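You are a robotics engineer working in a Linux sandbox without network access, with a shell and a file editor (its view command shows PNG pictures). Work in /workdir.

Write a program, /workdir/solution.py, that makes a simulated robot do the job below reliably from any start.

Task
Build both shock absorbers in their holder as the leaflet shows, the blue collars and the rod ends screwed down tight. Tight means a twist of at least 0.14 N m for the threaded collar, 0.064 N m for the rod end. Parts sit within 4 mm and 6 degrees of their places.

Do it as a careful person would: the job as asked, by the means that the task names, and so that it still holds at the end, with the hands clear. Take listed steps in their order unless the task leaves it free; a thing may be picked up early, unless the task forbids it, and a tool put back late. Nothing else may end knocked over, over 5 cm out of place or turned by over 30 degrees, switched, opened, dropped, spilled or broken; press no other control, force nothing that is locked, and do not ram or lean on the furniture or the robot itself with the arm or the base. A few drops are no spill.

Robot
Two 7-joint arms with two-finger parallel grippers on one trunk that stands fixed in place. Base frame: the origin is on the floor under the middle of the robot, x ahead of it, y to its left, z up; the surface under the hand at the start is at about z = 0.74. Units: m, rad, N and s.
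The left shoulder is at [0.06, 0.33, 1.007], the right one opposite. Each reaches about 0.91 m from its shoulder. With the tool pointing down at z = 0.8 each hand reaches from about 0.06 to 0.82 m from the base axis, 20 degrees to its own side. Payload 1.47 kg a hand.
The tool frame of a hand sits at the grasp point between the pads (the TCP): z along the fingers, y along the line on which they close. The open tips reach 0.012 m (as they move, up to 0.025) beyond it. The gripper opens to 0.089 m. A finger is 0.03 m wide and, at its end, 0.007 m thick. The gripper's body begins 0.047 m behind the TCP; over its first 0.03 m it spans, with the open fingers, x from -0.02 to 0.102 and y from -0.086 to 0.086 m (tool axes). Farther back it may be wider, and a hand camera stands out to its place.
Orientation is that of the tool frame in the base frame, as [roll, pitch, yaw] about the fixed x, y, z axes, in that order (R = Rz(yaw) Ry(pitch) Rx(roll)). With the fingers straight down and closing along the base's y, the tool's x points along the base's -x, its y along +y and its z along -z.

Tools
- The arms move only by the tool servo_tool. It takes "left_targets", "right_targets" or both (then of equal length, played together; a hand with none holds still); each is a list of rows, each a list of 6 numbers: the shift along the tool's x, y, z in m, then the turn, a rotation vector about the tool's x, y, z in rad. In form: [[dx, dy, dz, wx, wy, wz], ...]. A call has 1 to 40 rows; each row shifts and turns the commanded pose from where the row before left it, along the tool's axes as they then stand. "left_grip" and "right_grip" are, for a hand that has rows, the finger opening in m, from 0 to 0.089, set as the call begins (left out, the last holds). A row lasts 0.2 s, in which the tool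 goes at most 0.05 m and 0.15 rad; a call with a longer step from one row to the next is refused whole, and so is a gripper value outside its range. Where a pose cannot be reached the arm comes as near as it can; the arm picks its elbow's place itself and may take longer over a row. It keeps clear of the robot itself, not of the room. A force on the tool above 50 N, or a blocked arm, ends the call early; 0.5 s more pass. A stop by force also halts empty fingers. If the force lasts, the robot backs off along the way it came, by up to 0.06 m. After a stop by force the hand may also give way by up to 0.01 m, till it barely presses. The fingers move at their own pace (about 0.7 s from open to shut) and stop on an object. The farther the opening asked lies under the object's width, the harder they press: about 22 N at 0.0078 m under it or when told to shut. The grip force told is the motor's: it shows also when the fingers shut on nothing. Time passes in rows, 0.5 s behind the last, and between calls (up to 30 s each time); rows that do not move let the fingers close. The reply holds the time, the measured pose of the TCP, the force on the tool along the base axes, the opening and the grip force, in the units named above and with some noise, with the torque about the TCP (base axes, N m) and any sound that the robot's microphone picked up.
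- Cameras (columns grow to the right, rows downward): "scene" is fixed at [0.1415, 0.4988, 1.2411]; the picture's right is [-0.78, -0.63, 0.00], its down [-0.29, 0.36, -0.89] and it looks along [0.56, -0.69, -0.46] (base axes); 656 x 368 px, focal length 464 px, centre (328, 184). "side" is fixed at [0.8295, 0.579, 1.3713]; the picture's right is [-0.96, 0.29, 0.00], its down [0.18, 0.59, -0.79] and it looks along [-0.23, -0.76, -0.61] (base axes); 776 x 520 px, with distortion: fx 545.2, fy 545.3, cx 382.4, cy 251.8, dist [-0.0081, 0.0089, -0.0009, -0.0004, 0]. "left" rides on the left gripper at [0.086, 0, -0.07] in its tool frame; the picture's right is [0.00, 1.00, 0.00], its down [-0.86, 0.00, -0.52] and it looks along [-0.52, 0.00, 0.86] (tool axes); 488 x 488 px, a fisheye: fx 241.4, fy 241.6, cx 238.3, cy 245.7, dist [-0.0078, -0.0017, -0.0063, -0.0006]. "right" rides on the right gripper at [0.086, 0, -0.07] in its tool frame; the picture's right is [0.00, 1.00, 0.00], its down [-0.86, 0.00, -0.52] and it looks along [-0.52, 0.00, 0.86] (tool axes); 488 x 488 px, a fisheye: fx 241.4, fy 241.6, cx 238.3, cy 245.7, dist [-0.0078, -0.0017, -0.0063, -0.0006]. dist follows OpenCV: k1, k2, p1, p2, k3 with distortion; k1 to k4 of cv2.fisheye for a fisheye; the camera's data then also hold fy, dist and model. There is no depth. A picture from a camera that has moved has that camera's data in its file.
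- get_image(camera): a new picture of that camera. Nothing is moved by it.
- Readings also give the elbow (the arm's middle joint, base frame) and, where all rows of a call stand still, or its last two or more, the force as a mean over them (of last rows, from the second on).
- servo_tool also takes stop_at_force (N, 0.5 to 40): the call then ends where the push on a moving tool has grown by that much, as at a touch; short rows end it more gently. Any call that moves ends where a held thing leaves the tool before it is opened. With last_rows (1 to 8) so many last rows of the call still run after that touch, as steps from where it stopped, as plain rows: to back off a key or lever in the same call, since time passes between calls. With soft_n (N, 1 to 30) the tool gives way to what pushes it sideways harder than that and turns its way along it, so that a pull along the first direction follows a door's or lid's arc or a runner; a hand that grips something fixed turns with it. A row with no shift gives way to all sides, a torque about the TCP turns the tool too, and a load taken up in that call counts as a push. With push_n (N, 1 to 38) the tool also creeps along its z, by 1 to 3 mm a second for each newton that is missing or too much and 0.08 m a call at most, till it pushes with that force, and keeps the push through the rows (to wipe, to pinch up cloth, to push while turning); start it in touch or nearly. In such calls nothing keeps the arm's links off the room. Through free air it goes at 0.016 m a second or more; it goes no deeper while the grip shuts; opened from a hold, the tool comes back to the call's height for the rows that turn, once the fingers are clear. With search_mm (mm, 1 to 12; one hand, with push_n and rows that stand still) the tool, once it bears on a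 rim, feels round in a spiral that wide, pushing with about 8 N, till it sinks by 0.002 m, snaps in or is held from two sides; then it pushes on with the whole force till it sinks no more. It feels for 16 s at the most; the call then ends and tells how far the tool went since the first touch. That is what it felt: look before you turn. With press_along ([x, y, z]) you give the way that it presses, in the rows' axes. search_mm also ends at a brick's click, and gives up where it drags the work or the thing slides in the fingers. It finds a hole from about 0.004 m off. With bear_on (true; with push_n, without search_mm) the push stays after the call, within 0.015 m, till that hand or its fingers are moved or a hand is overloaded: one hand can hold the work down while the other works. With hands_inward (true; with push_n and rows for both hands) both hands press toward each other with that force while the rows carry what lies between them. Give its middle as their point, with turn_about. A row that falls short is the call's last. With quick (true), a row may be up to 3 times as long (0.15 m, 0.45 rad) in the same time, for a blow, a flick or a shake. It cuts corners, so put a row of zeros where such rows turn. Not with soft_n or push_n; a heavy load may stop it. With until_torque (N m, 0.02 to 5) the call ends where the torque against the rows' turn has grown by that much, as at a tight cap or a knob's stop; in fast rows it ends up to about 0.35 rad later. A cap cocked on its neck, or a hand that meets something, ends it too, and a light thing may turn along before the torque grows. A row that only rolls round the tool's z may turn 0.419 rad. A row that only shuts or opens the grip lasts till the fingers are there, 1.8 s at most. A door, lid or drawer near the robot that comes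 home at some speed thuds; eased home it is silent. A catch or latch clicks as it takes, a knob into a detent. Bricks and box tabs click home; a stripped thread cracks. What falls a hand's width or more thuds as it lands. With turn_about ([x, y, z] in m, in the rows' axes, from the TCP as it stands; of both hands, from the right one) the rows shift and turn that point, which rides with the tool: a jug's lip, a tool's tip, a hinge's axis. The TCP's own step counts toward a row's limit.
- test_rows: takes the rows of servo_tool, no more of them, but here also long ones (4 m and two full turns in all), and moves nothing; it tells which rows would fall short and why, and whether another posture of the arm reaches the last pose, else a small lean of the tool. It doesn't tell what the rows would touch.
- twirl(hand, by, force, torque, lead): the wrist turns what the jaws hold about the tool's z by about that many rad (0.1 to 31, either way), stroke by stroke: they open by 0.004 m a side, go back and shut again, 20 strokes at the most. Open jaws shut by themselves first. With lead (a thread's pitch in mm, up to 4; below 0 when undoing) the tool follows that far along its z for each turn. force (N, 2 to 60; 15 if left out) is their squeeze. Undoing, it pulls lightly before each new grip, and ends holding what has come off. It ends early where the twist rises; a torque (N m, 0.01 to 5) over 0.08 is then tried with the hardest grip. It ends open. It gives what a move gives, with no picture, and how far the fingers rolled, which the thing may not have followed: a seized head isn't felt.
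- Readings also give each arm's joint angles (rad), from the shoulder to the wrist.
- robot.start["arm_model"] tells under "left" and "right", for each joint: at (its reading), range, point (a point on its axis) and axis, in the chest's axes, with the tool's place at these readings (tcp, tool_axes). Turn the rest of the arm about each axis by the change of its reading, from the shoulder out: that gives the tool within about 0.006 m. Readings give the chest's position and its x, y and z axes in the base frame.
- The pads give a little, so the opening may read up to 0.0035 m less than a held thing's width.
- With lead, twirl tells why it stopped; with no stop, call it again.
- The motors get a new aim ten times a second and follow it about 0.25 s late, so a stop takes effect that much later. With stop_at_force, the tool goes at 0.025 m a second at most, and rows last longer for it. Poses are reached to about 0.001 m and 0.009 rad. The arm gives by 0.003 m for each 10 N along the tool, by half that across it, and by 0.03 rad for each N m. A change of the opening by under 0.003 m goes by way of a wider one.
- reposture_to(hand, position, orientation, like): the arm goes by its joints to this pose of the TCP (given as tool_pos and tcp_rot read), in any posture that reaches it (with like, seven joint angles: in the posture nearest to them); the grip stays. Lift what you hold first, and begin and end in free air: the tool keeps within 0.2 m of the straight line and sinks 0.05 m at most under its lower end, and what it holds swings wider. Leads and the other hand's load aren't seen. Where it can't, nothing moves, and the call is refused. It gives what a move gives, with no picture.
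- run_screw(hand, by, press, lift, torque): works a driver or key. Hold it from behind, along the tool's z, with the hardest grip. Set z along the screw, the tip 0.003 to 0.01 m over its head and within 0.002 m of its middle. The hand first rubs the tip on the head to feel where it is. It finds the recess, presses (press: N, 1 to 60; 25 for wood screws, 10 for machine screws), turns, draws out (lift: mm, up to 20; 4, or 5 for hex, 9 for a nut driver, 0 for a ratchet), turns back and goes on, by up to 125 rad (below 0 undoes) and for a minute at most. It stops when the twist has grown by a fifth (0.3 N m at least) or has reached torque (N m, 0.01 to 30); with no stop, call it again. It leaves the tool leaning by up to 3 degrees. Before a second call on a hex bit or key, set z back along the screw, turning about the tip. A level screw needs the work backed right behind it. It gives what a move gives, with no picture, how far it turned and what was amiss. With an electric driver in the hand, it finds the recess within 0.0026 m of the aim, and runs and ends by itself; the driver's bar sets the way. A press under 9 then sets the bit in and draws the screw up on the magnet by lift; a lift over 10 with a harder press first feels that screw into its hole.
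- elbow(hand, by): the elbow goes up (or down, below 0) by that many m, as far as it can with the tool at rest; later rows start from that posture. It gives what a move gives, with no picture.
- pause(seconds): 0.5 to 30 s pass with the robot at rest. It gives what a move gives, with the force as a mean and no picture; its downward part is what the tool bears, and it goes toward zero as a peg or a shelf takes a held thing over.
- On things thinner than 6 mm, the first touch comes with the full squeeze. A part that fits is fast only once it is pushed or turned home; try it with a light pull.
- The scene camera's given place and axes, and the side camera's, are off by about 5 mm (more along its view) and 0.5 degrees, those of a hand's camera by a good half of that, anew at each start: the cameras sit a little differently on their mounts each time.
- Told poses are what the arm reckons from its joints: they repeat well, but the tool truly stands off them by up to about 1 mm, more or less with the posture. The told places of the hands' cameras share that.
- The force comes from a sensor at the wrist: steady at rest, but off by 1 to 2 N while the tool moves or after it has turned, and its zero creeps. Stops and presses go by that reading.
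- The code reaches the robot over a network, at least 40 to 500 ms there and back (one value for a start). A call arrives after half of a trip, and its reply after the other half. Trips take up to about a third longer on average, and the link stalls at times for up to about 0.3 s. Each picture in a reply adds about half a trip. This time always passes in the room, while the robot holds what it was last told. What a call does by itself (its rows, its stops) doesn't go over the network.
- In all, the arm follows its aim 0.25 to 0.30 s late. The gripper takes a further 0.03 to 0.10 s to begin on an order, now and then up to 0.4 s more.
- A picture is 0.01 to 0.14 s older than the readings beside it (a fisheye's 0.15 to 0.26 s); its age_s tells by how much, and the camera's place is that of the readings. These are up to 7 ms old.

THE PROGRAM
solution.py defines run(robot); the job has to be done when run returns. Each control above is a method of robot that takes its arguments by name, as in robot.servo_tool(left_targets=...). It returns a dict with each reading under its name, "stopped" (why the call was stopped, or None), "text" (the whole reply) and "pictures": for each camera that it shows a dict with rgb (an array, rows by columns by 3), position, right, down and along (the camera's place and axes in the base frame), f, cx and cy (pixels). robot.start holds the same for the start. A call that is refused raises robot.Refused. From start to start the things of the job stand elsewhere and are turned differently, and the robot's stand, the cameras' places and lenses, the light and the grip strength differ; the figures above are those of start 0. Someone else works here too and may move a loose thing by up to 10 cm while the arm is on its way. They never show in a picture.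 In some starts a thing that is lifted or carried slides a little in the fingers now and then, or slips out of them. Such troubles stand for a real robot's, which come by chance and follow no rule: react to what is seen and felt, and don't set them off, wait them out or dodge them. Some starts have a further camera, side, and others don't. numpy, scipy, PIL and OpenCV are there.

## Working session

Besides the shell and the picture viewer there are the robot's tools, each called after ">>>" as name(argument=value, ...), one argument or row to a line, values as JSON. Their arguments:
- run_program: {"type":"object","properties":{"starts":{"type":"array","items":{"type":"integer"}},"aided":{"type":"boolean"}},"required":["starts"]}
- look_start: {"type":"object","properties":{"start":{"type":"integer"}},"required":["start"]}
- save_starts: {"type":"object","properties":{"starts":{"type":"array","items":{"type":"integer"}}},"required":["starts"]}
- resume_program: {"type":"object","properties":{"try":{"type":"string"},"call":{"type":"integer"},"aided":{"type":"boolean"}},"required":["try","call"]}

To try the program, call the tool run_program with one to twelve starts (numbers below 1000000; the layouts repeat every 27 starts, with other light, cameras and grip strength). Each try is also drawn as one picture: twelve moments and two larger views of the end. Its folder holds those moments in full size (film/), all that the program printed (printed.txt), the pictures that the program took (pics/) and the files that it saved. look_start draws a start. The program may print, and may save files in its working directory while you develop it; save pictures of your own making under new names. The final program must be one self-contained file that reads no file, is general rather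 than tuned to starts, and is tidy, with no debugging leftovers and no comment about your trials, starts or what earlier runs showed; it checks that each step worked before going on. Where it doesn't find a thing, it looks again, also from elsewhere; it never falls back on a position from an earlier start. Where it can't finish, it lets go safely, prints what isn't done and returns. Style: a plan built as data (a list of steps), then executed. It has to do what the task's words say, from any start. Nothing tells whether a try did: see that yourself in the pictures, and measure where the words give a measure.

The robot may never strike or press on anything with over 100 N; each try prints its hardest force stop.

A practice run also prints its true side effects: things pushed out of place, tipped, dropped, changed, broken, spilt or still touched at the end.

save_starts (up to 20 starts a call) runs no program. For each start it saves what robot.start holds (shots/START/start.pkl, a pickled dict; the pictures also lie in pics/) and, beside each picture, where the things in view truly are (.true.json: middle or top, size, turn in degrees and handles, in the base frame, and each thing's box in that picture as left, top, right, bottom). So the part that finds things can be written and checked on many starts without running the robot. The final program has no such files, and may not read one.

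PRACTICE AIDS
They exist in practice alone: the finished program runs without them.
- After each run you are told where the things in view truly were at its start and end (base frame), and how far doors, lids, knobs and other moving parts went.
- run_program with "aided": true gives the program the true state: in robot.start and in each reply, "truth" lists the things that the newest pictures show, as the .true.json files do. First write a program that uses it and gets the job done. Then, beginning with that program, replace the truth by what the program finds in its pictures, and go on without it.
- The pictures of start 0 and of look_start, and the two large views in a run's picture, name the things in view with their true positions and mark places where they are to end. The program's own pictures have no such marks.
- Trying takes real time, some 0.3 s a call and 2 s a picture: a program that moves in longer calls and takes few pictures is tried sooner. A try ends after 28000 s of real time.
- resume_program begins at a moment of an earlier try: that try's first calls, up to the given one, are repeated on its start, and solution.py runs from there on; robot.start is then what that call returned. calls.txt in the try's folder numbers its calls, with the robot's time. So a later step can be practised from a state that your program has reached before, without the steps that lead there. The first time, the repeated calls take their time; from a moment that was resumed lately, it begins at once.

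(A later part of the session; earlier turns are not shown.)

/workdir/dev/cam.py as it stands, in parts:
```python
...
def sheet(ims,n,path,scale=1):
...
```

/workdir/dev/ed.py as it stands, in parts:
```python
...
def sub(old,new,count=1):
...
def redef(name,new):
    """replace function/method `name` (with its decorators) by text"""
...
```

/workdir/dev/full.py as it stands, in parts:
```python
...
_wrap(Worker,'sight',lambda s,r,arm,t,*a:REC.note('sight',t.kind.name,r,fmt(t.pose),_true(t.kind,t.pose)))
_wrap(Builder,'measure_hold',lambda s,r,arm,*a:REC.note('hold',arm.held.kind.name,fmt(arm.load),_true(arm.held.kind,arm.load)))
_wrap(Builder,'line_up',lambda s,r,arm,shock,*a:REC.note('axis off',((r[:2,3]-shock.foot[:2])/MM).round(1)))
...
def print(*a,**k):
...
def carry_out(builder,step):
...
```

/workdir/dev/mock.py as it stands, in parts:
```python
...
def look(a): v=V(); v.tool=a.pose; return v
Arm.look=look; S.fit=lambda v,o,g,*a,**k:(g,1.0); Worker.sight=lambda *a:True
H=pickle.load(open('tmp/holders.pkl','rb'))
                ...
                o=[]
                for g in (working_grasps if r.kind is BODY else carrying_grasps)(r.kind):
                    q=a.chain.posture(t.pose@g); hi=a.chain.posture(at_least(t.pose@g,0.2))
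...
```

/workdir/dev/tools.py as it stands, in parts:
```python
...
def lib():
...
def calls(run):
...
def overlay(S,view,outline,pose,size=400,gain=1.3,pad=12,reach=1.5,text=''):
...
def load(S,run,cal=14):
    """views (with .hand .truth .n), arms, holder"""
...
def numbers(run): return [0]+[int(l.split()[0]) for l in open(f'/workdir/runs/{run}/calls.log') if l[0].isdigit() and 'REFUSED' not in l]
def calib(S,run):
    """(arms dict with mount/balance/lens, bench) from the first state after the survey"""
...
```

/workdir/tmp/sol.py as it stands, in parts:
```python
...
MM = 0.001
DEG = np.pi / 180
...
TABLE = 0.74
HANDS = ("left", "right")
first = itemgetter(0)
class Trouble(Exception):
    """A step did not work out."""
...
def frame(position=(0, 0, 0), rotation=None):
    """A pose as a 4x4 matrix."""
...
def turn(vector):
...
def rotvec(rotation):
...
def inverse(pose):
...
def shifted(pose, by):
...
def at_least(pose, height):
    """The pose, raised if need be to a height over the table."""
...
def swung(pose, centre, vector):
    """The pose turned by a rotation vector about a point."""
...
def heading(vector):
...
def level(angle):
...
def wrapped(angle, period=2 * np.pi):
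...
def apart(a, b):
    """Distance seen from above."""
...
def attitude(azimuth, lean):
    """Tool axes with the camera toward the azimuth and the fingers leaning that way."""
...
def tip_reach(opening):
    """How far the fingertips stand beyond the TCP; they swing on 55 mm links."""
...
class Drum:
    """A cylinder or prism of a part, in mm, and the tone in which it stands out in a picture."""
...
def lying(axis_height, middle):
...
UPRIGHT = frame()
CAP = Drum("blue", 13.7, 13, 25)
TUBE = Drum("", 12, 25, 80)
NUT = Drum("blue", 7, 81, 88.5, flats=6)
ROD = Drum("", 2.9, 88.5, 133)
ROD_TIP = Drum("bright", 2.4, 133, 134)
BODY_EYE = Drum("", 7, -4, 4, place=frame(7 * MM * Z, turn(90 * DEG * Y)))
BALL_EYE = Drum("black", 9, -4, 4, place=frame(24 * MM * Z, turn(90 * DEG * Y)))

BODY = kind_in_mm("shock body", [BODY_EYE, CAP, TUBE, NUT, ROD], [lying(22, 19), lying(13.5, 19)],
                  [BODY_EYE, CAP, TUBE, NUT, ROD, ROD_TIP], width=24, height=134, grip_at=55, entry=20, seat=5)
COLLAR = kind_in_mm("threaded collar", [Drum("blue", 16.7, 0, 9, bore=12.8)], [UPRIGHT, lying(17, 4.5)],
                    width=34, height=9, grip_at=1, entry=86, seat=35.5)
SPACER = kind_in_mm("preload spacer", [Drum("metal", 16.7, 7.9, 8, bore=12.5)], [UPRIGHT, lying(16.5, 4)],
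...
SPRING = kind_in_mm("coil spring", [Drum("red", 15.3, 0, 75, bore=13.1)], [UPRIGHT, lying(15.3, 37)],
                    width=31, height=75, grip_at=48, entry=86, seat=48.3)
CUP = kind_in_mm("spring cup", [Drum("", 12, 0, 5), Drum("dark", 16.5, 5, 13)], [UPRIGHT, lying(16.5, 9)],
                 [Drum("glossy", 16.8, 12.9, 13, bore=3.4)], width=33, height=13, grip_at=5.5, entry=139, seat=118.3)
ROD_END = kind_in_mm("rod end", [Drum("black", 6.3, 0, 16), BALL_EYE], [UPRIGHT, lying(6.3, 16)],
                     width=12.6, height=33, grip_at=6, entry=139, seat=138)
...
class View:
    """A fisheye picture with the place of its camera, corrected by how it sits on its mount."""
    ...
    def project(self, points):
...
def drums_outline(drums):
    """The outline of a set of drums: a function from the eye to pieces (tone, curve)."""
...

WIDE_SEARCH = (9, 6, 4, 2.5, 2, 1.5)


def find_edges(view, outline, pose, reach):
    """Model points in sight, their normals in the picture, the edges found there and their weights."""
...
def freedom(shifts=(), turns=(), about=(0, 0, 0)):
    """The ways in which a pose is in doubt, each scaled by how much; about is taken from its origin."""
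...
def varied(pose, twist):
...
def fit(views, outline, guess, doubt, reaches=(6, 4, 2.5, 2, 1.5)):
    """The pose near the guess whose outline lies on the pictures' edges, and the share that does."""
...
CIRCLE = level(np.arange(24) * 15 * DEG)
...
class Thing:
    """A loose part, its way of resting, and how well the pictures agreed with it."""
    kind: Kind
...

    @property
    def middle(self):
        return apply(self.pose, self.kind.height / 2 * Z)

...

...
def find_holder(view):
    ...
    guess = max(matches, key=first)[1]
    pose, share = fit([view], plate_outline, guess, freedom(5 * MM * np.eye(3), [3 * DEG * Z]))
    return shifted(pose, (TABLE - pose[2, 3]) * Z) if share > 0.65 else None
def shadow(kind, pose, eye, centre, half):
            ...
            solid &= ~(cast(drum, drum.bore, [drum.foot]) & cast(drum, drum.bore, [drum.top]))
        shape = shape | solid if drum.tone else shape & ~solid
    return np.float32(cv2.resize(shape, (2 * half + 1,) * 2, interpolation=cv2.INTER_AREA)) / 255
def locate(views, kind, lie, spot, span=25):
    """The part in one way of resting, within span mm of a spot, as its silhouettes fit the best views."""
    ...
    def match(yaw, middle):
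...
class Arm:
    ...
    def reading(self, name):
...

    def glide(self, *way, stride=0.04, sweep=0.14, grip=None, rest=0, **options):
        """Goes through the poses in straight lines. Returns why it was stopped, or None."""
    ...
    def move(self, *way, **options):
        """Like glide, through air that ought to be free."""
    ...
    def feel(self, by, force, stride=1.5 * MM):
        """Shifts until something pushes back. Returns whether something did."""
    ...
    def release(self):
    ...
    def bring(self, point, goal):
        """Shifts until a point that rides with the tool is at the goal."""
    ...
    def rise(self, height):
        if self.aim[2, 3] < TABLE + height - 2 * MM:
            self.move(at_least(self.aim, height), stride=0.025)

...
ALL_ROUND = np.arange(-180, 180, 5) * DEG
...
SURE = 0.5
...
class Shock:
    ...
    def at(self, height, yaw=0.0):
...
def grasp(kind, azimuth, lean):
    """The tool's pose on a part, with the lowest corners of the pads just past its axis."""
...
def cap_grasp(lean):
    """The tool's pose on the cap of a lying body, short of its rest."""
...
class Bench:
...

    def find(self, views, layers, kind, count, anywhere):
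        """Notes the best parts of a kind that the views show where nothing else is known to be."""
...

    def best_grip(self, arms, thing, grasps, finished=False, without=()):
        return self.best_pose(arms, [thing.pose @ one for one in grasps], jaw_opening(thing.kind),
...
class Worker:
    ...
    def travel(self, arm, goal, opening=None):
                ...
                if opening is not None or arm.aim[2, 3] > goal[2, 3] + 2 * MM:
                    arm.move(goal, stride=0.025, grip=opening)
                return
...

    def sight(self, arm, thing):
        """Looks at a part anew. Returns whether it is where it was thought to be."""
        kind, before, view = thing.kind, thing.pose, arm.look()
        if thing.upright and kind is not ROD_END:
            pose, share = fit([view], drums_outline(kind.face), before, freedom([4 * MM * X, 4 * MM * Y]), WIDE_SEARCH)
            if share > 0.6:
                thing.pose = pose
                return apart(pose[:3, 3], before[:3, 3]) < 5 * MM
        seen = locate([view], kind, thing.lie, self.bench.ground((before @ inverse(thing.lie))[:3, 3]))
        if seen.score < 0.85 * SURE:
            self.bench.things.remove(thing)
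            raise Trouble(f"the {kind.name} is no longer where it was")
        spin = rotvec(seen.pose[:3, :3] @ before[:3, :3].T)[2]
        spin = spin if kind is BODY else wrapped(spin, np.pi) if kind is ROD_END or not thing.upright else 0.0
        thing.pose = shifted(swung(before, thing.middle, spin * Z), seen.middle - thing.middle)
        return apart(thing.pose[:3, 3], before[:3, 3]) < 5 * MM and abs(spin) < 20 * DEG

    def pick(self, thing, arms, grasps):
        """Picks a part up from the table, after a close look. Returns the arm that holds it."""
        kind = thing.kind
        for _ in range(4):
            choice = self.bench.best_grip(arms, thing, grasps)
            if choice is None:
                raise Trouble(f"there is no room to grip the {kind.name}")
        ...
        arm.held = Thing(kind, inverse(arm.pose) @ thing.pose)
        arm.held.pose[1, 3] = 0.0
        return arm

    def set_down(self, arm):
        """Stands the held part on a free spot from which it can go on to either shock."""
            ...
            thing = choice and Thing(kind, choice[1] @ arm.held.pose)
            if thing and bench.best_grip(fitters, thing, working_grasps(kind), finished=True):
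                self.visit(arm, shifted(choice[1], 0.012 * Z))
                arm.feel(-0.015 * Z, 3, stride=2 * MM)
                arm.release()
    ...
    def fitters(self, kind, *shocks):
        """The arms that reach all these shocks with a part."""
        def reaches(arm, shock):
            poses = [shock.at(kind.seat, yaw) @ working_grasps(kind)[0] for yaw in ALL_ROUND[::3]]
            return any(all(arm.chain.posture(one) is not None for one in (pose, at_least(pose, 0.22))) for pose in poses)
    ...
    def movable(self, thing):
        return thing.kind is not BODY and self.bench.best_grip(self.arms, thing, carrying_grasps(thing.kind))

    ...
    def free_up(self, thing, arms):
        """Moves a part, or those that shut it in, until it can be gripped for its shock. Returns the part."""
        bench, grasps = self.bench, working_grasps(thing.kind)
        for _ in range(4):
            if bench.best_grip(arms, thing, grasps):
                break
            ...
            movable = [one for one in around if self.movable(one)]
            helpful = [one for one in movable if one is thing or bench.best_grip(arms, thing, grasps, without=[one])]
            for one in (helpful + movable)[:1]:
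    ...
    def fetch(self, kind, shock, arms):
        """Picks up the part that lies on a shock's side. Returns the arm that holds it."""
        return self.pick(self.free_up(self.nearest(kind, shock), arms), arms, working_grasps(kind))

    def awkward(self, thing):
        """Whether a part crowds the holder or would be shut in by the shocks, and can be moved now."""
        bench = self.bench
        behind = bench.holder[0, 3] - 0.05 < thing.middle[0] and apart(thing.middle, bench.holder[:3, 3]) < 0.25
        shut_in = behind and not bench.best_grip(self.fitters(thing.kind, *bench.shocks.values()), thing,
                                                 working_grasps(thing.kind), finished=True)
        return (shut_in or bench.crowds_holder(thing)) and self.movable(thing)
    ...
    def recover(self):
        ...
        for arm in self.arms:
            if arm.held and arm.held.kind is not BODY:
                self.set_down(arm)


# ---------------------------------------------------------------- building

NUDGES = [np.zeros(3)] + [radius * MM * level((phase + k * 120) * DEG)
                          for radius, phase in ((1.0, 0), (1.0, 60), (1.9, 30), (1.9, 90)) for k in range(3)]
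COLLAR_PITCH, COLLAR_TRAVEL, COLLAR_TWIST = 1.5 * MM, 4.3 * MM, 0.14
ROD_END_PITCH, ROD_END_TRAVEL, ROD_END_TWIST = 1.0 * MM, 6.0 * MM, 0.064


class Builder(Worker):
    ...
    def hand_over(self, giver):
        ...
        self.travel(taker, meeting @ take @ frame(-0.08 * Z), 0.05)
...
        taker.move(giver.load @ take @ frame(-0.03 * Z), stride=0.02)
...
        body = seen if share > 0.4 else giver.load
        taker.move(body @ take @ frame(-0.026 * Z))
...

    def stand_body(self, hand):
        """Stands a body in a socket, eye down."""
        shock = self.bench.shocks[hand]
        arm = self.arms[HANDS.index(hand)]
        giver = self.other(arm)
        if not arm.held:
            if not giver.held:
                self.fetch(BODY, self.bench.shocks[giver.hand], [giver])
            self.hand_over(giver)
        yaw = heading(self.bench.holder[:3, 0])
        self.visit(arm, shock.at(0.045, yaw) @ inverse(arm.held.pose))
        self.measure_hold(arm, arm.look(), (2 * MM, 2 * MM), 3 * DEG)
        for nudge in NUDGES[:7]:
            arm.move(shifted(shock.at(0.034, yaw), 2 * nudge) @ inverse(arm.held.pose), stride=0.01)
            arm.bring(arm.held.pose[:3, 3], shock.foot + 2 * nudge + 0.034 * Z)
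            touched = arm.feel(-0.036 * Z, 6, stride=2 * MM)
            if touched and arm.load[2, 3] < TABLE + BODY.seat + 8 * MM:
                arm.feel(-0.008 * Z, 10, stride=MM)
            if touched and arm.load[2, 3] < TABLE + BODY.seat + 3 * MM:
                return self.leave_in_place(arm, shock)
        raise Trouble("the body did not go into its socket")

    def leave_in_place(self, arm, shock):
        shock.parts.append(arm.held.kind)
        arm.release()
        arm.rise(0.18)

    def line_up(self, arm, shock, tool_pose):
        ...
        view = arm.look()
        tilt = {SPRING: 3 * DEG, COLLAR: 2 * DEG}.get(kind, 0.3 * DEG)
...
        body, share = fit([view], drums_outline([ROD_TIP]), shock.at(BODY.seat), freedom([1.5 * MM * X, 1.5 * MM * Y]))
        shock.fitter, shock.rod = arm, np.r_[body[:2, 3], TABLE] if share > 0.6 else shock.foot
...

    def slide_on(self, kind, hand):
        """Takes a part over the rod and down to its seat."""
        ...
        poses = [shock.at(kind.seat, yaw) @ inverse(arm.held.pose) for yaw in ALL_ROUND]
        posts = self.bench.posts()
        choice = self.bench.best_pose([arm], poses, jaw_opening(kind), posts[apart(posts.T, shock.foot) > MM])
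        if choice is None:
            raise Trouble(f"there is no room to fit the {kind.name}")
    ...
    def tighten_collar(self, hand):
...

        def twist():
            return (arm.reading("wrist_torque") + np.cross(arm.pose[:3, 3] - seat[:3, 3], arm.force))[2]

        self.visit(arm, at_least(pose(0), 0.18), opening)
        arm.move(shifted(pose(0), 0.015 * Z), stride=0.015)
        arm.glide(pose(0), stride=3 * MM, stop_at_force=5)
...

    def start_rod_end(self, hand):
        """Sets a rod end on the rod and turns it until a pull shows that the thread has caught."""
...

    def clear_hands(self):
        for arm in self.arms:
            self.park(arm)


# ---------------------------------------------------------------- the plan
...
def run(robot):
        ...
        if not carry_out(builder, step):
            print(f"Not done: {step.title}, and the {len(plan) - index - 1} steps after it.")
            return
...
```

```bash
cd /workdir && for a in 15:right 30:left; do r=${a%:*}; n=$(grep -n "fit the ${a#*:} collar (after" runs/027_start$r/calls.log | cut -d: -f1); echo; T=1 W=140 ./lg 027_start$r $((n+5)) $((n+75)) | sed '/=====/,$d' | grep -E 'saf|^#' | sed 's/stops so.*//; s/: the force.*//; s/ l[0-9.]* F/ F/'; done
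```

```text
# fit 1.00 moved [-0.8 -0.9  0. ] [0. 0. 0.]
# sight threaded collar True [742.1, -200.5, 740.0] z[0.0, 0.0, 1.0] yaw0.0 err[-0.9, 0.5, 0.5] true yaw8.0 tilt0
249 r n=4 saf=4 p[739.7,-205.2,768.9] az60.2 F[0.0,0.1,-0.2] T[0.01,0.0,-0.01] w46.1/0.0 
# fit 0.86 moved [-0.3 -1.   0. ] [-0.7  0.2  0. ]
# hold threaded collar [622.5, -128.2, 893.6] z[0.005, 0.009, 1.0] yaw14.9 err[-0.4, -2.2, 0.1] true yaw23.0 tilt0
# fit 1.00 moved [ 0.6 -0.3  0. ] [0. 0. 0.]
# axis off [ 0.6 -0.3]
255 r n=10 saf=4 p[629.2,-106.4,866.2] az74.8 F[0.0,-0.1,-0.2] T[0.03,0.0,0.0] w34.9/27.8 
258 r n=15 saf=3 p[629.1,-106.2,851.4] az74.8 F[0.1,-0.1,0.2] T[-0.02,0.01,0.01] w34.9/28.3 STOP row 15
262 r n=6 saf=3 p[630.4,-105.5,852.4] az74.8 F[-0.2,0.1,0.7] T[-0.08,0.01,-0.01] w34.9/27.8 STOP row 6
265 r n=6 saf=3 p[628.5,-104.6,852.0] az74.8 F[-0.2,-0.1,-0.1] T[0.0,-0.02,0.0] w34.6/28.0 STOP row 6
268 r n=6 saf=3 p[628.2,-106.2,849.9] az74.8 F[0.0,-0.1,-0.5] T[0.03,-0.01,-0.01] w34.6/27.8 STOP row 6
273 r n=4 saf=3 p[629.8,-104.6,850.4] az74.8 F[0.3,-0.3,0.5] T[-0.01,0.03,0.02] w34.6/27.3 STOP row 4
276 r n=5 saf=3 p[628.4,-105.7,849.5] az74.8 F[-0.2,-0.1,-0.1] T[-0.01,-0.04,-0.03] w34.6/26.9 STOP row 5
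281 r n=4 saf=3 p[629.4,-107.0,848.2] az74.8 F[0.0,-0.1,0.2] T[-0.02,0.01,0.0] w34.6/27.6 
282 r n=20 saf=3 p[629.7,-107.0,843.2] az74.8 F[0.1,0.5,-1.1] T[0.02,-0.02,0.0] w34.6/27.3 STOP row 4
285 r n=20 saf=3 p[631.0,-104.9,840.9] az74.8 F[0.4,0.7,-0.9] T[-0.04,0.02,0.03] w34.6/27.1 STOP row 5
289 r n=19 saf=3 p[627.0,-104.8,839.4] az74.8 F[0.0,0.3,-0.8] T[-0.02,-0.03,-0.02] w34.6/27.3 STOP row 5
294 r n=18 saf=3 p[629.1,-107.8,834.1] az74.8 F[0.2,0.4,-1.3] T[0.04,0.0,0.01] w34.6/26.6 STOP row 6
301 r n=16 saf=3 p[630.3,-106.5,809.4] az74.7 F[-0.6,-0.3,-0.2] T[0.02,0.02,0.0] w34.6/27.1 STOP row 14
307 r n=6 saf=3 p[628.1,-107.1,804.3] az74.8 F[1.2,0.0,-1.4] T[-0.05,-0.13,-0.07] w33.6/26.0 STOP row 5

# sight threaded collar True [727.8, -25.3, 740.0] z[0.0, 0.0, 1.0] yaw0.0 err[-0.2, 0.7, 0.5] true yaw75.0 tilt0
127 r n=4 saf=4 p[727.9,-30.8,770.2] az90.0 F[-0.2,0.1,0.4] T[-0.04,-0.02,-0.02] w45.4/0.0
# fit 0.79 moved [-1.1  1.3  0. ] [ 0.6  0.6 -0. ]
# hold threaded collar [609.7, 3.1, 892.4] z[0.014, -0.01, 1.0] yaw-135.0 err[-1.2, 2.1, -0.1] true yaw-59.0 tilt0
# fit 1.00 moved [0.9 1.2 0. ] [0. 0. 0.]
# axis off [0.9 1.2]
136 r n=10 saf=4 p[627.5,-13.1,866.9] az-45.0 F[-0.2,0.1,0.1] T[0.01,-0.01,0.01] w34.9/27.8
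137 r n=14 saf=3 p[627.3,-12.7,852.2] az-44.9 F[-0.1,0.1,0.0] T[-0.04,0.01,-0.03] w34.9/28.0 STOP row 14
140 r n=5 saf=3 p[629.0,-13.2,853.8] az-45.0 F[0.4,0.1,0.6] T[0.03,0.09,-0.03] w34.9/28.3 STOP row 3
143 r n=7 saf=3 p[627.5,-12.7,852.6] az-45.0 F[-0.6,-0.3,0.7] T[0.04,-0.01,0.05] w34.9/28.0 STOP row 6
148 r n=6 saf=3 p[627.5,-13.9,852.6] az-45.0 F[-0.1,0.2,0.0] T[-0.01,-0.01,0.0] w34.9/28.1 STOP row 6
151 r n=6 saf=3 p[628.0,-12.1,853.2] az-44.9 F[0.0,-0.1,0.1] T[-0.04,0.03,-0.03] w34.9/27.7 STOP row 6
156 r n=6 saf=3 p[626.8,-13.3,848.8] az-45.0 F[0.0,0.0,-0.1] T[0.0,0.01,0.0] w34.9/27.4
157 r n=20 saf=3 p[626.8,-13.2,805.5] az-44.9 F[0.2,-0.1,0.5] T[0.03,0.04,-0.01] w34.9/27.8 STOP row 19
```

```bash
cd /workdir && cat > tmp/rel.py <<'EOF'
# relative error part-vs-rod in line_up pictures, in heading/across axes
from tools import *
import re,os,collections
S=lib(); globals().update({k:v for k,v in vars(S).items() if not k.startswith('__')})
R=collections.defaultdict(list); num=lambda s:np.array([float(x) for x in re.findall(r'-?\d+\.?\d*',s)])
for run in sorted(os.listdir('runs')):
    if run[:3] not in sys.argv[1:]: continue
    Ls=open(f'runs/{run}/calls.log').read().split('\n'); C=dict(zip(numbers(run),calls(run)))
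    for i,l in enumerate(Ls):
        if l.startswith('# axis off'):
            h=Ls[i-2]; name=re.match(r'# hold ([a-z ]+) \[',h).group(1)
            if 'err' not in h: continue
            n=int([x for x in Ls[i-9:i] if 'get_image' in x][-1].split()[0])
            az=float(re.search(r'az(-?[\d.]+)',[x for x in Ls[i-12:i] if ' az' in x][-1]).group(1))*DEG; A=np.array([level(az)[:2],level(az+np.pi/2)[:2]])
            err=num(h.split('err')[1])[:3]; mv=num(Ls[i-3])[:4]; 
            nxt=[x for x in Ls[i:i+200]]; nxt=nxt[:next((j for j,x in enumerate(nxt) if '=====' in x or 'PRINT' in x),200)]
            st=[num(re.search(r' p(\[.*?\])',x).group(1)) for x in nxt if 'force on the tool changed' in x]
            R[name].append([mv[0],*(A@mv[1:3]),*(A@err[:2]),*(A@num(l)[:2]),len(st),*(A@(st[-1]-st[0])[:2] if st else (0,0))])
np.set_printoptions(suppress=True,linewidth=150)
print('share moved(h,a) err(h,a) axis(h,a) tries final-first(h,a)')
for k,v in R.items():
    v=np.array(v); print(k,len(v),'\n ',v.mean(0).round(1),'\n ',v.std(0).round(1))
    if 'collar' in k: print(v.round(1))
EOF
./py tmp/rel.py 027
```

```text
share moved(h,a) err(h,a) axis(h,a) tries final-first(h,a)
threaded collar 14 
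  [ 0.7 -0.1 -0.2 -0.6 -0.2  0.1 -0.2  2.4 -0.1  0. ] 
  [0.1 0.7 0.2 0.9 0.4 0.5 0.6 3.  0.4 0.3]
[[ 0.6  0.2 -0.4 -0.6 -0.8 -0.2 -0.5  3.  -1.1 -0.1]
 [ 0.7  0.5 -0.3 -0.7 -0.3 -0.3 -0.4  1.   0.   0. ]
 [ 0.5 -0.5 -0.4 -1.8  0.3 -1.  -0.1  1.   0.   0. ]
 [ 0.7 -1.2 -0.3 -0.1 -0.2 -0.3 -0.2  1.   0.   0. ]
 [ 0.7  0.8 -0.3 -0.1 -0.8  0.7 -0.4  1.   0.   0. ]
 [ 0.9 -1.   0.  -2.2 -0.2 -0.1 -0.7 12.  -1.1  0.7]
 [ 0.8 -0.3  0.1 -0.2 -0.2  0.4 -0.3  1.   0.   0. ]
 [ 0.8 -0.4  0.1  0.2  0.2  0.5  0.9  1.   0.   0. ]
 [ 0.8 -1.7  0.1 -2.3  0.6 -0.2  1.5  6.  -0.  -0.7]
 [ 0.7  0.1 -0.3 -0.5  0.1  0.2 -0.3  1.   0.   0. ]
 [ 0.7  0.2 -0.2 -0.4 -0.5  0.9 -0.2  2.   0.2  0.4]
 [ 0.7  0.2 -0.1  0.  -0.4 -0.2  0.1  1.   0.   0. ]
 [ 0.7  0.6 -0.2  0.3  0.1  0.6 -1.   1.   0.   0. ]
 [ 0.8  0.6 -0.3  0.2 -0.7 -0.2 -0.6  1.   0.   0. ]]
preload spacer 14 
  [ 0.7  0.3 -0.1 -0.2  0.2 -0.1 -0.1  1.1  0.   0. ] 
  [0.  0.5 0.1 0.6 0.6 0.4 0.2 0.5 0.  0.1]
bump stop 14 
  [ 0.9 -0.  -0.  -0.5  0.2 -0.2 -0.1  1.   0.   0. ] 
  [0.1 0.8 0.1 1.  0.7 0.4 0.6 0.  0.  0. ]
coil spring 14 
  [ 0.8 -0.3 -0.1 -0.2  0.2 -0.1 -0.   1.   0.   0. ] 
  [0.1 0.5 0.1 0.8 0.6 0.4 0.2 0.  0.  0. ]
spring cup 14 
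  [ 0.8 -0.2 -0.2 -0.3 -0.   0.  -0.3  1.   0.   0. ] 
  [0.1 0.8 0.2 0.7 0.5 0.9 0.7 0.  0.  0. ]
rod end 10 
  [ 0.8 -0.7 -0.1 -0.5 -0.4  0.1 -0.1  4.9 -0.3 -0.5] 
  [0.1 0.5 0.1 0.8 0.5 0.2 0.2 3.2 0.4 0.6]
```

```bash
cd /workdir && cat > tmp/f2.py <<'EOF'
from tools import *
S=lib(); globals().update({k:v for k,v in vars(S).items() if not k.startswith('__')})
D=pickle.load(open('tmp/close.pkl','rb')); ims=[]
L=[(r,n,View(*a),t) for r,n,w,nm,a,t in D if w=='hold' and nm=='threaded collar' and r[:3]=='027']
for r,n,v,t in [L[i] for i in (0,2,5,8,3,9)]:
    p=frame(np.array(t['centre'])-COLLAR.height/2*Z)
    q,s=fit([v],drums_outline(COLLAR.face),p,freedom([2*MM*X,2*MM*Y,0.3*MM*Z]),(9,6,4,2.5,2,1.5))
    ims.append(overlay(S,v,drums_outline(COLLAR.face),q,330,text=f'{r[9:]}:{n} {s:.2f} {(q-p)[:3,3]@level(heading(v.tool[:3,0]))/MM:.1f} tilt{t["tilt"]}'))
sheet(ims,3,'tmp/a.png')
for r in (13,14,15,29,30,35,36):
    print(r,[(a.mount/([MM]*3+[DEG]*3)).round(1).tolist() for a in calib(S,f'027_start{r}')['arms']])
EOF
./py tmp/f2.py
```

```text
13 [[-1.7, 1.1, 2.3, -0.2, -0.1, 0.0], [-0.8, -0.6, 3.7, -0.1, 0.1, 0.1]]
14 [[-0.9, 0.2, -0.2, 0.1, -0.2, 0.2], [2.4, -3.0, 4.8, -0.0, -0.3, -0.1]]
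15 [[1.9, 1.1, -3.7, -0.4, 0.0, -0.3], [-2.4, 2.1, -0.9, -0.2, 0.2, -0.2]]
29 [[0.8, 0.1, 1.6, -0.3, 0.0, 0.4], [-0.6, -2.3, -1.1, -0.1, 0.3, -0.1]]
30 [[0.3, 1.1, -6.8, -0.1, -0.0, -0.4], [1.2, -0.0, -3.4, -0.1, -0.0, -0.1]]
35 [[4.0, 0.3, 0.1, -0.4, -0.3, -0.0], [2.3, -1.0, -1.3, 0.0, 0.2, -0.2]]
36 [[0.5, 0.9, -5.1, -0.4, 0.1, -0.4], [-0.7, 3.8, -2.2, -0.1, 0.1, 0.1]]
```

View /workdir/tmp/a.png

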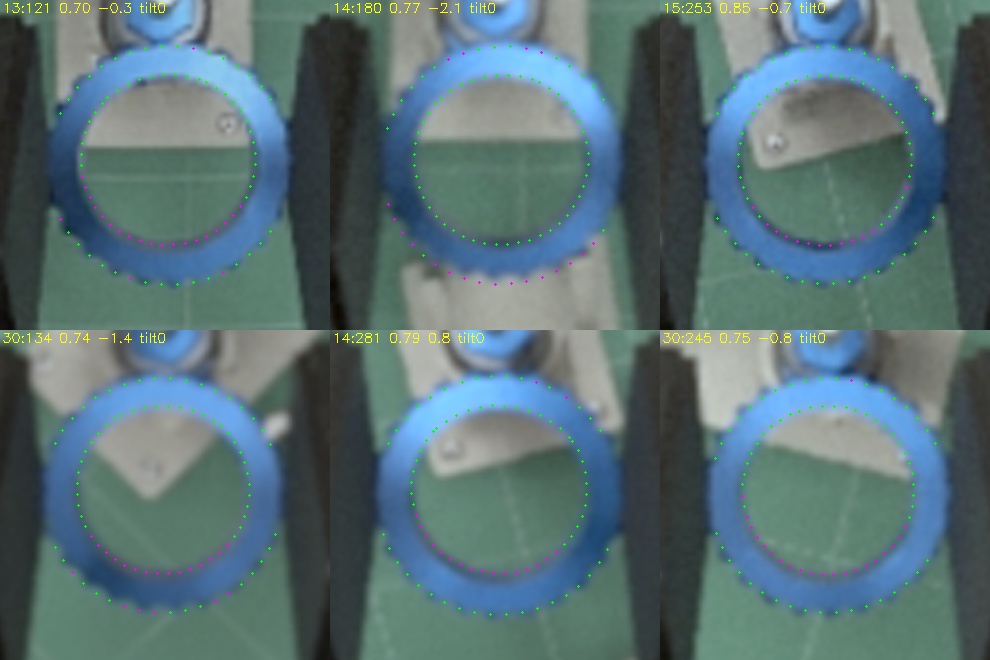

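```bash
cd /workdir && cat > tmp/e.py <<'EOF'
from ed import *
# --- faces
sub('''CAP = Drum("blue", 13.7, 13, 25)
TUBE = Drum("", 12, 25, 80)
NUT = Drum("blue", 7, 81, 88.5, flats=6)
ROD = Drum("", 2.9, 88.5, 133)
ROD_TIP = Drum("bright", 2.4, 133, 134)
''','''CAP = Drum("blue", 13.9, 13, 25)
TUBE = Drum("glossy", 12, 25, 78.5)
NUT = Drum("blue", 7, 81, 88.2, flats=6)
ROD = Drum("glossy", 2.9, 88.2, 133)
ROD_TIP = Drum("bright", 2.2, 133, 134)
''')
sub('''[BODY_EYE, CAP, TUBE, NUT, ROD], [lying(22, 19), lying(13.5, 19)],
                  [BODY_EYE, CAP, TUBE, NUT, ROD, ROD_TIP], width''','''[BODY_EYE, CAP, TUBE, NUT, ROD, ROD_TIP], [lying(22, 19), lying(13.5, 19)],
                  width''')
sub('shape = shape | solid if drum.tone else','shape = shape | solid if drum.tone == kind.tone else')
sub('''[UPRIGHT, lying(17, 4.5)],
                    width''','''[UPRIGHT, lying(17, 4.5)],
                    [Drum("blue", 16.7, 8.9, 9, bore=12.7)], width''')
# --- fit
sub('''WIDE_SEARCH = (9, 6, 4, 2.5, 2, 1.5)


''','')
redef('fit','''
def refine(view, outline, guess, doubt, amounts):
    """Draws the outline onto the nearest edges. Returns the share that lies on edges, and the pose."""
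    for reach in (9, 6, 4, 2.5, 2, 1.5):
        pose = varied(guess, amounts @ doubt)
        points, normals, edges, weights = find_edges(view, outline, pose, reach)
        if len(points) < 12:
            return 0.0, pose
        pixels = view.project(points)
        moves = doubt[:, None, :3] + np.cross(doubt[:, None, 3:], points - pose[:3, 3])
        slopes = ((view.project(points + 0.01 * moves) - pixels) * normals).sum(2).T / 0.01
        misses = ((edges - pixels) * normals).sum(1)
        step = np.zeros(len(doubt))
        for scale in np.linspace(reach, 0.3 * reach, 5):
            trust = weights / (1 + ((misses - slopes @ step) / scale) ** 2) ** 2
            step = np.linalg.solve((slopes.T * trust) @ slopes + 3 * np.eye(len(doubt)),
                                   (slopes.T * trust) @ misses - 3 * amounts)
        amounts = amounts + step
    return np.mean((np.abs(misses - slopes @ step) < 1.0) & (weights > 0.25)), varied(guess, amounts @ doubt)


def fit(view, outline, guess, doubt):
    """The best share and pose found from the guess and, unless that is convincing, from all round it."""
    fits = [refine(view, outline, guess, doubt, np.zeros(len(doubt)))]
    if fits[0][0] < 0.78:
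        others = [refine(view, outline, guess, doubt, by * way) for way in np.eye(len(doubt)) for by in (-1.5, 1.5)]
        fits += [(share - 0.04, pose) for share, pose in others]
    return max(fits, key=first)
''')
sub('pose, share = fit([view], plate_outline','share, pose = fit(view, plate_outline')
# --- arm
sub('def glide(self, *way, stride=0.04,','def glide(self, *way, stride=0.015,')
sub('arm.move(goal, stride=0.025, grip=opening)','arm.move(goal, grip=opening)')
sub('self.move(at_least(self.aim, height), stride=0.025)','self.move(at_least(self.aim, height))')
sub('''    @property
    def lag(self):''','''    def torque(self, about):
        return self.reading("wrist_torque") + np.cross(self.pose[:3, 3] - about, self.force)

    @property
    def lag(self):''')
sub('''        def twist():
            return (arm.reading("wrist_torque") + np.cross(arm.pose[:3, 3] - seat[:3, 3], arm.force))[2]
''','''        def twist():
            return arm.torque(shock.foot)[2]
''')
sub('arm.move(shifted(pose(0), 0.015 * Z), stride=0.015)','arm.move(shifted(pose(0), 0.015 * Z))')
# --- grasps
redef('working_grasps','''
def end_over_end(kind):
    return frame(kind.height * Z, turn(np.pi * X))


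def side_grasps(kind):
    """The grasps on a part that lies on its side, leaning so far that it can be stood up."""
    grasps = []
    for lean in np.array([53, 60]) * DEG:
        axes = attitude(np.pi, lean)
        under_axis = min(kind.width / 2 - 1.5 * MM, 0.027 * np.cos(lean)) / np.cos(lean)
        along = max(kind.grip_at, min(MM + (0.03 - under_axis) * np.sin(lean), kind.height - 8 * MM))
        grasps.append(frame(along * Z - axes @ [0.015 - under_axis, 0, tip_reach(kind.width)], axes))
    return grasps + [end_over_end(kind) @ one for one in grasps if kind not in (CUP, ROD_END)]


def working_grasps(thing):
    """The grasps in which a part can go on from the table to its shock."""
    kind = thing.kind
    if kind is BODY:
        return [cap_grasp(lean * DEG) for lean in (0, 8, 16, 30)]
    if kind is ROD_END:
        return [grasp(kind, azimuth * DEG, 0.0) for azimuth in (90, -90) if thing.upright]
    return [grasp(kind, azimuth, 40 * DEG) for azimuth in ALL_ROUND] if thing.upright else side_grasps(kind)
''')
redef('carrying_grasps','''
def carrying_grasps(thing):
    """The grasps in which a part can be moved about on the table."""
    if not thing.upright:
        return side_grasps(thing.kind)
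    grasps = [grasp(thing.kind, azimuth, lean * DEG) for lean in (0, 20, 40, 52) for azimuth in ALL_ROUND]
    if thing.kind is ROD_END:
        grasps += [shifted(one, 0.019 * Z) for one in grasps[:len(ALL_ROUND)]]
    return grasps
''')
redef('best_grip','''
    def best_grip(self, arms, thing, grasps=working_grasps, finished=False, without=()):
        return self.best_pose(arms, [thing.pose @ one for one in grasps(thing)], jaw_opening(thing.kind),
                              self.posts([thing, *without], finished))
''')
sub('bench.best_grip(fitters, thing, working_grasps(kind), finished=True)','bench.best_grip(fitters, thing, finished=True)')
sub('''        def reaches(arm, shock):
            poses = [shock.at(kind.seat, yaw) @ working_grasps(kind)[0] for yaw in ALL_ROUND[::3]]''','''        hold = working_grasps(Thing(kind, UPRIGHT))[0]

        def reaches(arm, shock):
            poses = [shock.at(kind.seat, yaw) @ hold for yaw in ALL_ROUND[::3]]''')
sub('carrying_grasps(thing.kind)','carrying_grasps',2)
sub('''        bench, grasps = self.bench, working_grasps(thing.kind)
        for _ in range(4):
            if bench.best_grip(arms, thing, grasps):''','''        bench = self.bench
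        for _ in range(4):
            if bench.best_grip(arms, thing):''')
sub('bench.best_grip(arms, thing, grasps, without=[one])','bench.best_grip(arms, thing, without=[one])')
sub('arms), arms, working_grasps(kind))','arms), arms, working_grasps)')
sub('''        shut_in = behind and not bench.best_grip(self.fitters(thing.kind, *bench.shocks.values()), thing,
                                                 working_grasps(thing.kind), finished=True)''','''        shut_in = behind and not bench.best_grip(self.fitters(thing.kind, *bench.shocks.values()), thing, finished=True)''')
redef('sight','''
    def sight(self, arm, thing):
        """Looks at a part anew. Returns whether it is where it was thought to be."""
        kind, before, view = thing.kind, thing.pose, arm.look()
        round_from_above = thing.upright and kind is not ROD_END
        if round_from_above:
            share, pose = fit(view, drums_outline(kind.face), before, freedom([4 * MM * X, 4 * MM * Y]))
            if share > 0.6:
                thing.pose = pose
                return apart(pose[:3, 3], before[:3, 3]) < 5 * MM
        seen = locate([view], kind, thing.lie, self.bench.ground((before @ inverse(thing.lie))[:3, 3]))
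        unmoved = apart(seen.middle, thing.middle) < 5 * MM
        toppled = not thing.upright and kind is not BODY
        if seen.score < 0.85 * SURE or toppled and not unmoved:
            self.bench.things.remove(thing)
            raise Trouble(f"the {kind.name} is no longer where it was")
        if toppled:
            return True
        spin = rotvec(seen.pose[:3, :3] @ before[:3, :3].T)[2]
        spin = spin if kind is BODY else 0.0 if round_from_above else wrapped(spin, np.pi) / 2
        thing.pose = shifted(swung(before, thing.middle, spin * Z), seen.middle - thing.middle)
        return unmoved and abs(spin) < 20 * DEG
''')
sub('''        arm.held.pose[1, 3] = 0.0
''','''        arm.held.pose[1, 3] = 0.0
        if kind is not BODY and hold[2, 2] > 0:
            arm.held.pose = arm.held.pose @ end_over_end(kind)
''')
sub('''                self.visit(arm, shifted(choice[1], 0.012 * Z))
                arm.feel(-0.015 * Z, 3, stride=2 * MM)''','''                self.visit(arm, shifted(choice[1], 0.02 * Z))
                arm.feel(-0.026 * Z, 3, stride=2 * MM)''')
sub('''            if arm.held and arm.held.kind is not BODY:
                self.set_down(arm)
''','''            if arm.held and arm.held.kind is not BODY:
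                self.set_down(arm)

    def clear_hands(self):
        """Lowers whatever is still held until it rests, lets go and takes the hands away."""
        for arm in self.arms:
            if arm.held:
                arm.feel((TABLE - arm.pose[2, 3]) * Z, 4, stride=4 * MM)
                arm.release()
        for arm in self.arms if self.bench else ():
            self.park(arm)
''')
sub('''
    def clear_hands(self):
        for arm in self.arms:
            self.park(arm)
''','')
sub('''            print(f"Not done: {step.title}, and''','''            carry_out(builder, plan[-1])
            print(f"Not done: {step.title}, and''')
# --- building
redef('measure_hold','''
    def measure_hold(self, arm, view):
        """Corrects how the part is thought to sit in the fingers. Returns whether it was seen well."""
        kind, guess, across = arm.held.kind, view.tool @ arm.held.pose, view.tool[:3, 1]
        along = guess[:3, 2]
        ahead = np.cross(across, along)
        shifts, turns = [0.6 * MM * across, 2 * MM * ahead], []
        if kind in (BODY, SPRING):
            turns.append(3 * DEG * across)
        if kind is BODY:
            shifts.append(1.5 * MM * along)
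            turns += [1.5 * DEG * ahead, 13 * DEG * along]
        pads = (inverse(arm.held.pose) @ [0, 0, 0.02, 1])[2] * along
        share, seen = fit(view, drums_outline(kind.face), guess, freedom(shifts, turns, about=pads))
        if share > 0.45:
            arm.held.pose = inverse(view.tool) @ seen
        return share > 0.45
''')
sub('''self.measure_hold(giver, giver.look(), (2 * MM, 2 * MM), 4 * DEG)
        taker.move(giver.load @ take @ frame(-0.03 * Z), stride=0.02)
        seen, share = fit([taker.look()], drums_outline(BODY.face), giver.load,
                          freedom(2 * MM * giver.load[:3, :2].T, DEG * giver.load[:3, :2].T), WIDE_SEARCH)
''','''self.measure_hold(giver, giver.look())
        take = frame(rotation=turn(-rotvec((give @ giver.held.pose)[:3, :3])[2] * Z)) @ take
        taker.move(giver.load @ take @ frame(-0.03 * Z))
        share, seen = fit(taker.look(), drums_outline(BODY.face), giver.load,
                          freedom(2 * MM * giver.load[:3, :2].T, DEG * giver.load[:3, :2].T))
''')
redef('stand_body','''
    def stand_body(self, hand):
        """Stands a body in a socket, eye down. Its nut shows how it is turned, but for sixths of a turn."""
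        shock = self.bench.shocks[hand]
        arm = self.arms[HANDS.index(hand)]
        giver = self.other(arm)
        if not arm.held:
            if not giver.held:
                self.fetch(BODY, self.bench.shocks[giver.hand], [giver])
            self.hand_over(giver)
        for yaw in heading(self.bench.holder[:3, 0]) + arm.side * DEG * np.array([0, 60, 120, 180, -120, -60]):
            if not self.bench.merit(arm, shock.at(BODY.seat, yaw) @ inverse(arm.held.pose),
                                    jaw_opening(BODY), self.bench.posts_around(shock)):
                continue
            self.visit(arm, shock.at(0.045, yaw) @ inverse(arm.held.pose))
            self.measure_hold(arm, arm.look())
            for nudge in 1.5 * NUDGES[:4]:
                arm.move(shifted(shock.at(0.032, yaw), nudge) @ inverse(arm.held.pose), stride=0.01)
                arm.bring(arm.held.pose[:3, 3], shock.foot + nudge + 0.032 * Z)
                touched = arm.feel(-0.034 * Z, 5, stride=2 * MM)
                if touched and arm.load[2, 3] < TABLE + BODY.seat + 7 * MM:
                    arm.feel(-0.008 * Z, 10, stride=MM)
                if touched and arm.load[2, 3] < TABLE + BODY.seat + 2.5 * MM:
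                    return self.leave_in_place(arm, shock)
                arm.move(shifted(arm.aim, 0.01 * Z), stride=5 * MM)
        raise Trouble("the body did not go into its socket")
''')
sub('''NUDGES = [np.zeros(3)] + [radius * MM * level((phase + k * 120) * DEG)
                          for radius, phase in ((1.0, 0), (1.0, 60), (1.9, 30), (1.9, 90)) for k in range(3)]''',
'''NUDGES = np.vstack([np.zeros(3), 1.2 * MM * CIRCLE[::8], 1.6 * MM * CIRCLE[4::8]])''')
sub('''    def find(self, views''','''    def posts_around(self, shock):
        posts = self.posts()
        return posts[apart(posts.T, shock.foot) > MM]

    def find(self, views''')
sub('''        tilt = {SPRING: 3 * DEG, COLLAR: 2 * DEG}.get(kind, 0.3 * DEG)
        self.measure_hold(arm, view, (2 * MM, 0.3 * MM), tilt)
        body, share = fit([view], ''','''        if not self.measure_hold(arm, view):
            raise Trouble(f"the {kind.name} sits badly in the fingers")
        share, body = fit(view, ''')
sub('''        posts = self.bench.posts()
        posts = posts[apart(posts.T, shock.foot) > MM]
''','''        posts = self.bench.posts_around(shock)
''')
redef('slide_on','''
    def lower(self, arm, height, stride):
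        """Lowers the held part till it touches, or its foot is at a height. Returns the height that it got to."""
        arm.feel((TABLE + height - arm.load[2, 3]) * Z, 3, stride)
        return arm.load[2, 3] - TABLE

    def slide_on(self, kind, hand):
        """Takes a part over the rod and down to its seat."""
        shock = self.bench.shocks[hand]
        arm = self.fetch(kind, shock, self.fitters(kind, shock))
        poses = [shock.at(kind.seat, yaw) @ inverse(arm.held.pose) for yaw in ALL_ROUND]
        choice = self.bench.best_pose([arm], poses, jaw_opening(kind), self.bench.posts_around(shock))
        if choice is None:
            raise Trouble(f"there is no room to fit the {kind.name}")
        axis = self.line_up(arm, shock, choice[1])
        arm.move(*[shifted(axis, height * Z) @ inverse(arm.held.pose) for height in (0.153, 0.146)])
        if kind.entry < 0.13:
            self.lower(arm, kind.entry + 0.012, 5 * MM)
        for nudge in NUDGES:
            arm.bring(arm.held.pose[:3, 3], np.r_[(shock.rod + nudge)[:2], arm.load[2, 3]])
            if self.lower(arm, kind.entry - 9 * MM, 1.3 * MM) < kind.entry - 7 * MM:
                break
            arm.move(shifted(arm.aim, (TABLE + kind.entry + 3 * MM - arm.load[2, 3]) * Z))
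        else:
            raise Trouble(f"the {kind.name} did not go on")
        for nudge in NUDGES[1:]:
            if self.lower(arm, kind.seat - 6 * MM, 2.5 * MM) < kind.seat + 3 * MM:
                return self.leave_in_place(arm, shock)
            arm.move(shifted(arm.aim, np.r_[(shock.rod + nudge - arm.load[:3, 3])[:2], 2 * MM]))
        raise Trouble(f"the {kind.name} did not go down")
''')
redef('start_rod_end','''
    def holds_fast(self, arm):
        """Whether the held rod end resists being swayed to and fro."""
        middle, torques = arm.aim, []
        for side in (1, -1):
            arm.glide(middle @ frame(2 * MM * side * Y), stride=MM, rest=3)
            torques.append(arm.torque(middle[:3, 3]))
        arm.glide(middle)
        return abs((torques[0] - torques[1]) @ middle[:3, 0]) > 0.08

    def start_rod_end(self, hand):
        """Sets a rod end on the rod and turns it until the thread has caught."""
        shock = self.bench.shocks[hand]
        arm = self.fetch(ROD_END, shock, self.fitters(ROD_END, shock))
        ahead = heading(shock.foot - arm.chain.shoulder)
        axis = self.line_up(arm, shock, frame(shock.foot, attitude(ahead + 100 * DEG, 0.0)))
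        arm.move(*[shifted(axis, height * Z) @ inverse(arm.held.pose) for height in (0.153, 0.145)])
        for centre in shock.rod + NUDGES:
            arm.bring(arm.held.pose[:3, 3], centre + 0.145 * Z)
            above = arm.aim
            if self.lower(arm, 0.132, 0.8 * MM) > 0.134:
                helix = [shifted(swung(arm.aim, centre, -angle * Z), -ROD_END_PITCH * angle / (2 * np.pi) * Z)
                         for angle in np.linspace(0, 220 * DEG, 29)]
                arm.move(*helix[1:])
                if self.holds_fast(arm):
                    shock.parts.append(ROD_END)
                    return arm.release()
                arm.move(*helix[::-1])
            arm.move(above)
        raise Trouble("the rod end's thread did not catch")
''')
EOF
./py tmp/e.py
sed -i 's/    p,sh=_fit(\*a,\*\*k);\(.*\); return p,sh/    sh,p=_fit(*a,**k);\1; return sh,p/' dev/full.py
sed -i 's/S.fit=lambda v,o,g,\*a,\*\*k:(g,1.0);/S.fit=lambda v,o,g,*a,**k:(1.0,g); Builder.holds_fast=lambda *a:True;/' dev/mock.py
./py dev/mock.py 9 && ./mk dev/full.py; grep -n 'def fit' -A2 dev/full.py; grep -c . runs/027_start36/calls.txt; sed -n '466,471p' runs/027_start36/calls.txt | cut -c1-150; grep -c REFUSED runs/027_start36/calls.log;  grep -E '^46[5-9] ' runs/027_start36/calls.log | cut -c1-60
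```

```text
9 True t603 cpu8 wall0.012 look over the be spr r-5..-75 r135..55
31:def fit(*a,**k):
32-    sh,p=_fit(*a,**k); REC.note(f'fit {sh:.2f} moved',((p-a[2])[:3,3]/MM).round(1),(rotvec(p[:3,:3]@a[2][:3,:3].T)/DEG).round(1)); return sh,p
33-_identify=identify
580
466 1004.0 s get_image
467 1005.5 s servo_tool
468 1008.3 s servo_tool
469 1009.9 s servo_tool
470 1012.2 s servo_tool
471 1015.0 s reposture_to
5
465 t991.0 servo l n=11 stop_at_force=3 p[630.3,-95.1,906.6]
466 t993.5 servo l n=8 stop_at_force=3 p[630.6,-94.9,893.0] 
467 t994.8 servo l n=1 grip=0.0456 p[630.6,-94.9,892.9] az-9
468 t996.1 servo l n=2 p[629.9,-94.6,919.7] az-90.1 l40.4 F[
469 t1001.2 repos l  p[610.6,222.9,970.4] az94.6 l0.1 F[-0.4
```

```bash
cd /workdir && sed -n '1,2p;461,465p' runs/027_start36/calls.txt; sed -i 's/print(s.n,name,.REFUSED.,e,file=s.f); raise/s.n-=1; print("#",name,"REFUSED",e,file=s.f); raise/' dev/hook.py; echo "RESUME=('027_start36',468)" > tmp/r.py; ./mk dev/full.py tmp/r.py
```

```text
1 3.8 s reposture_to
2 5.6 s servo_tool
461 993.5 s servo_tool
462 994.8 s servo_tool
463 996.1 s servo_tool
464 1001.2 s reposture_to
465 1003.6 s servo_tool
```

```bash
cd /workdir && ./mk dev/full.py && ./py -c "import solution"
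```

```text
(no output)
```

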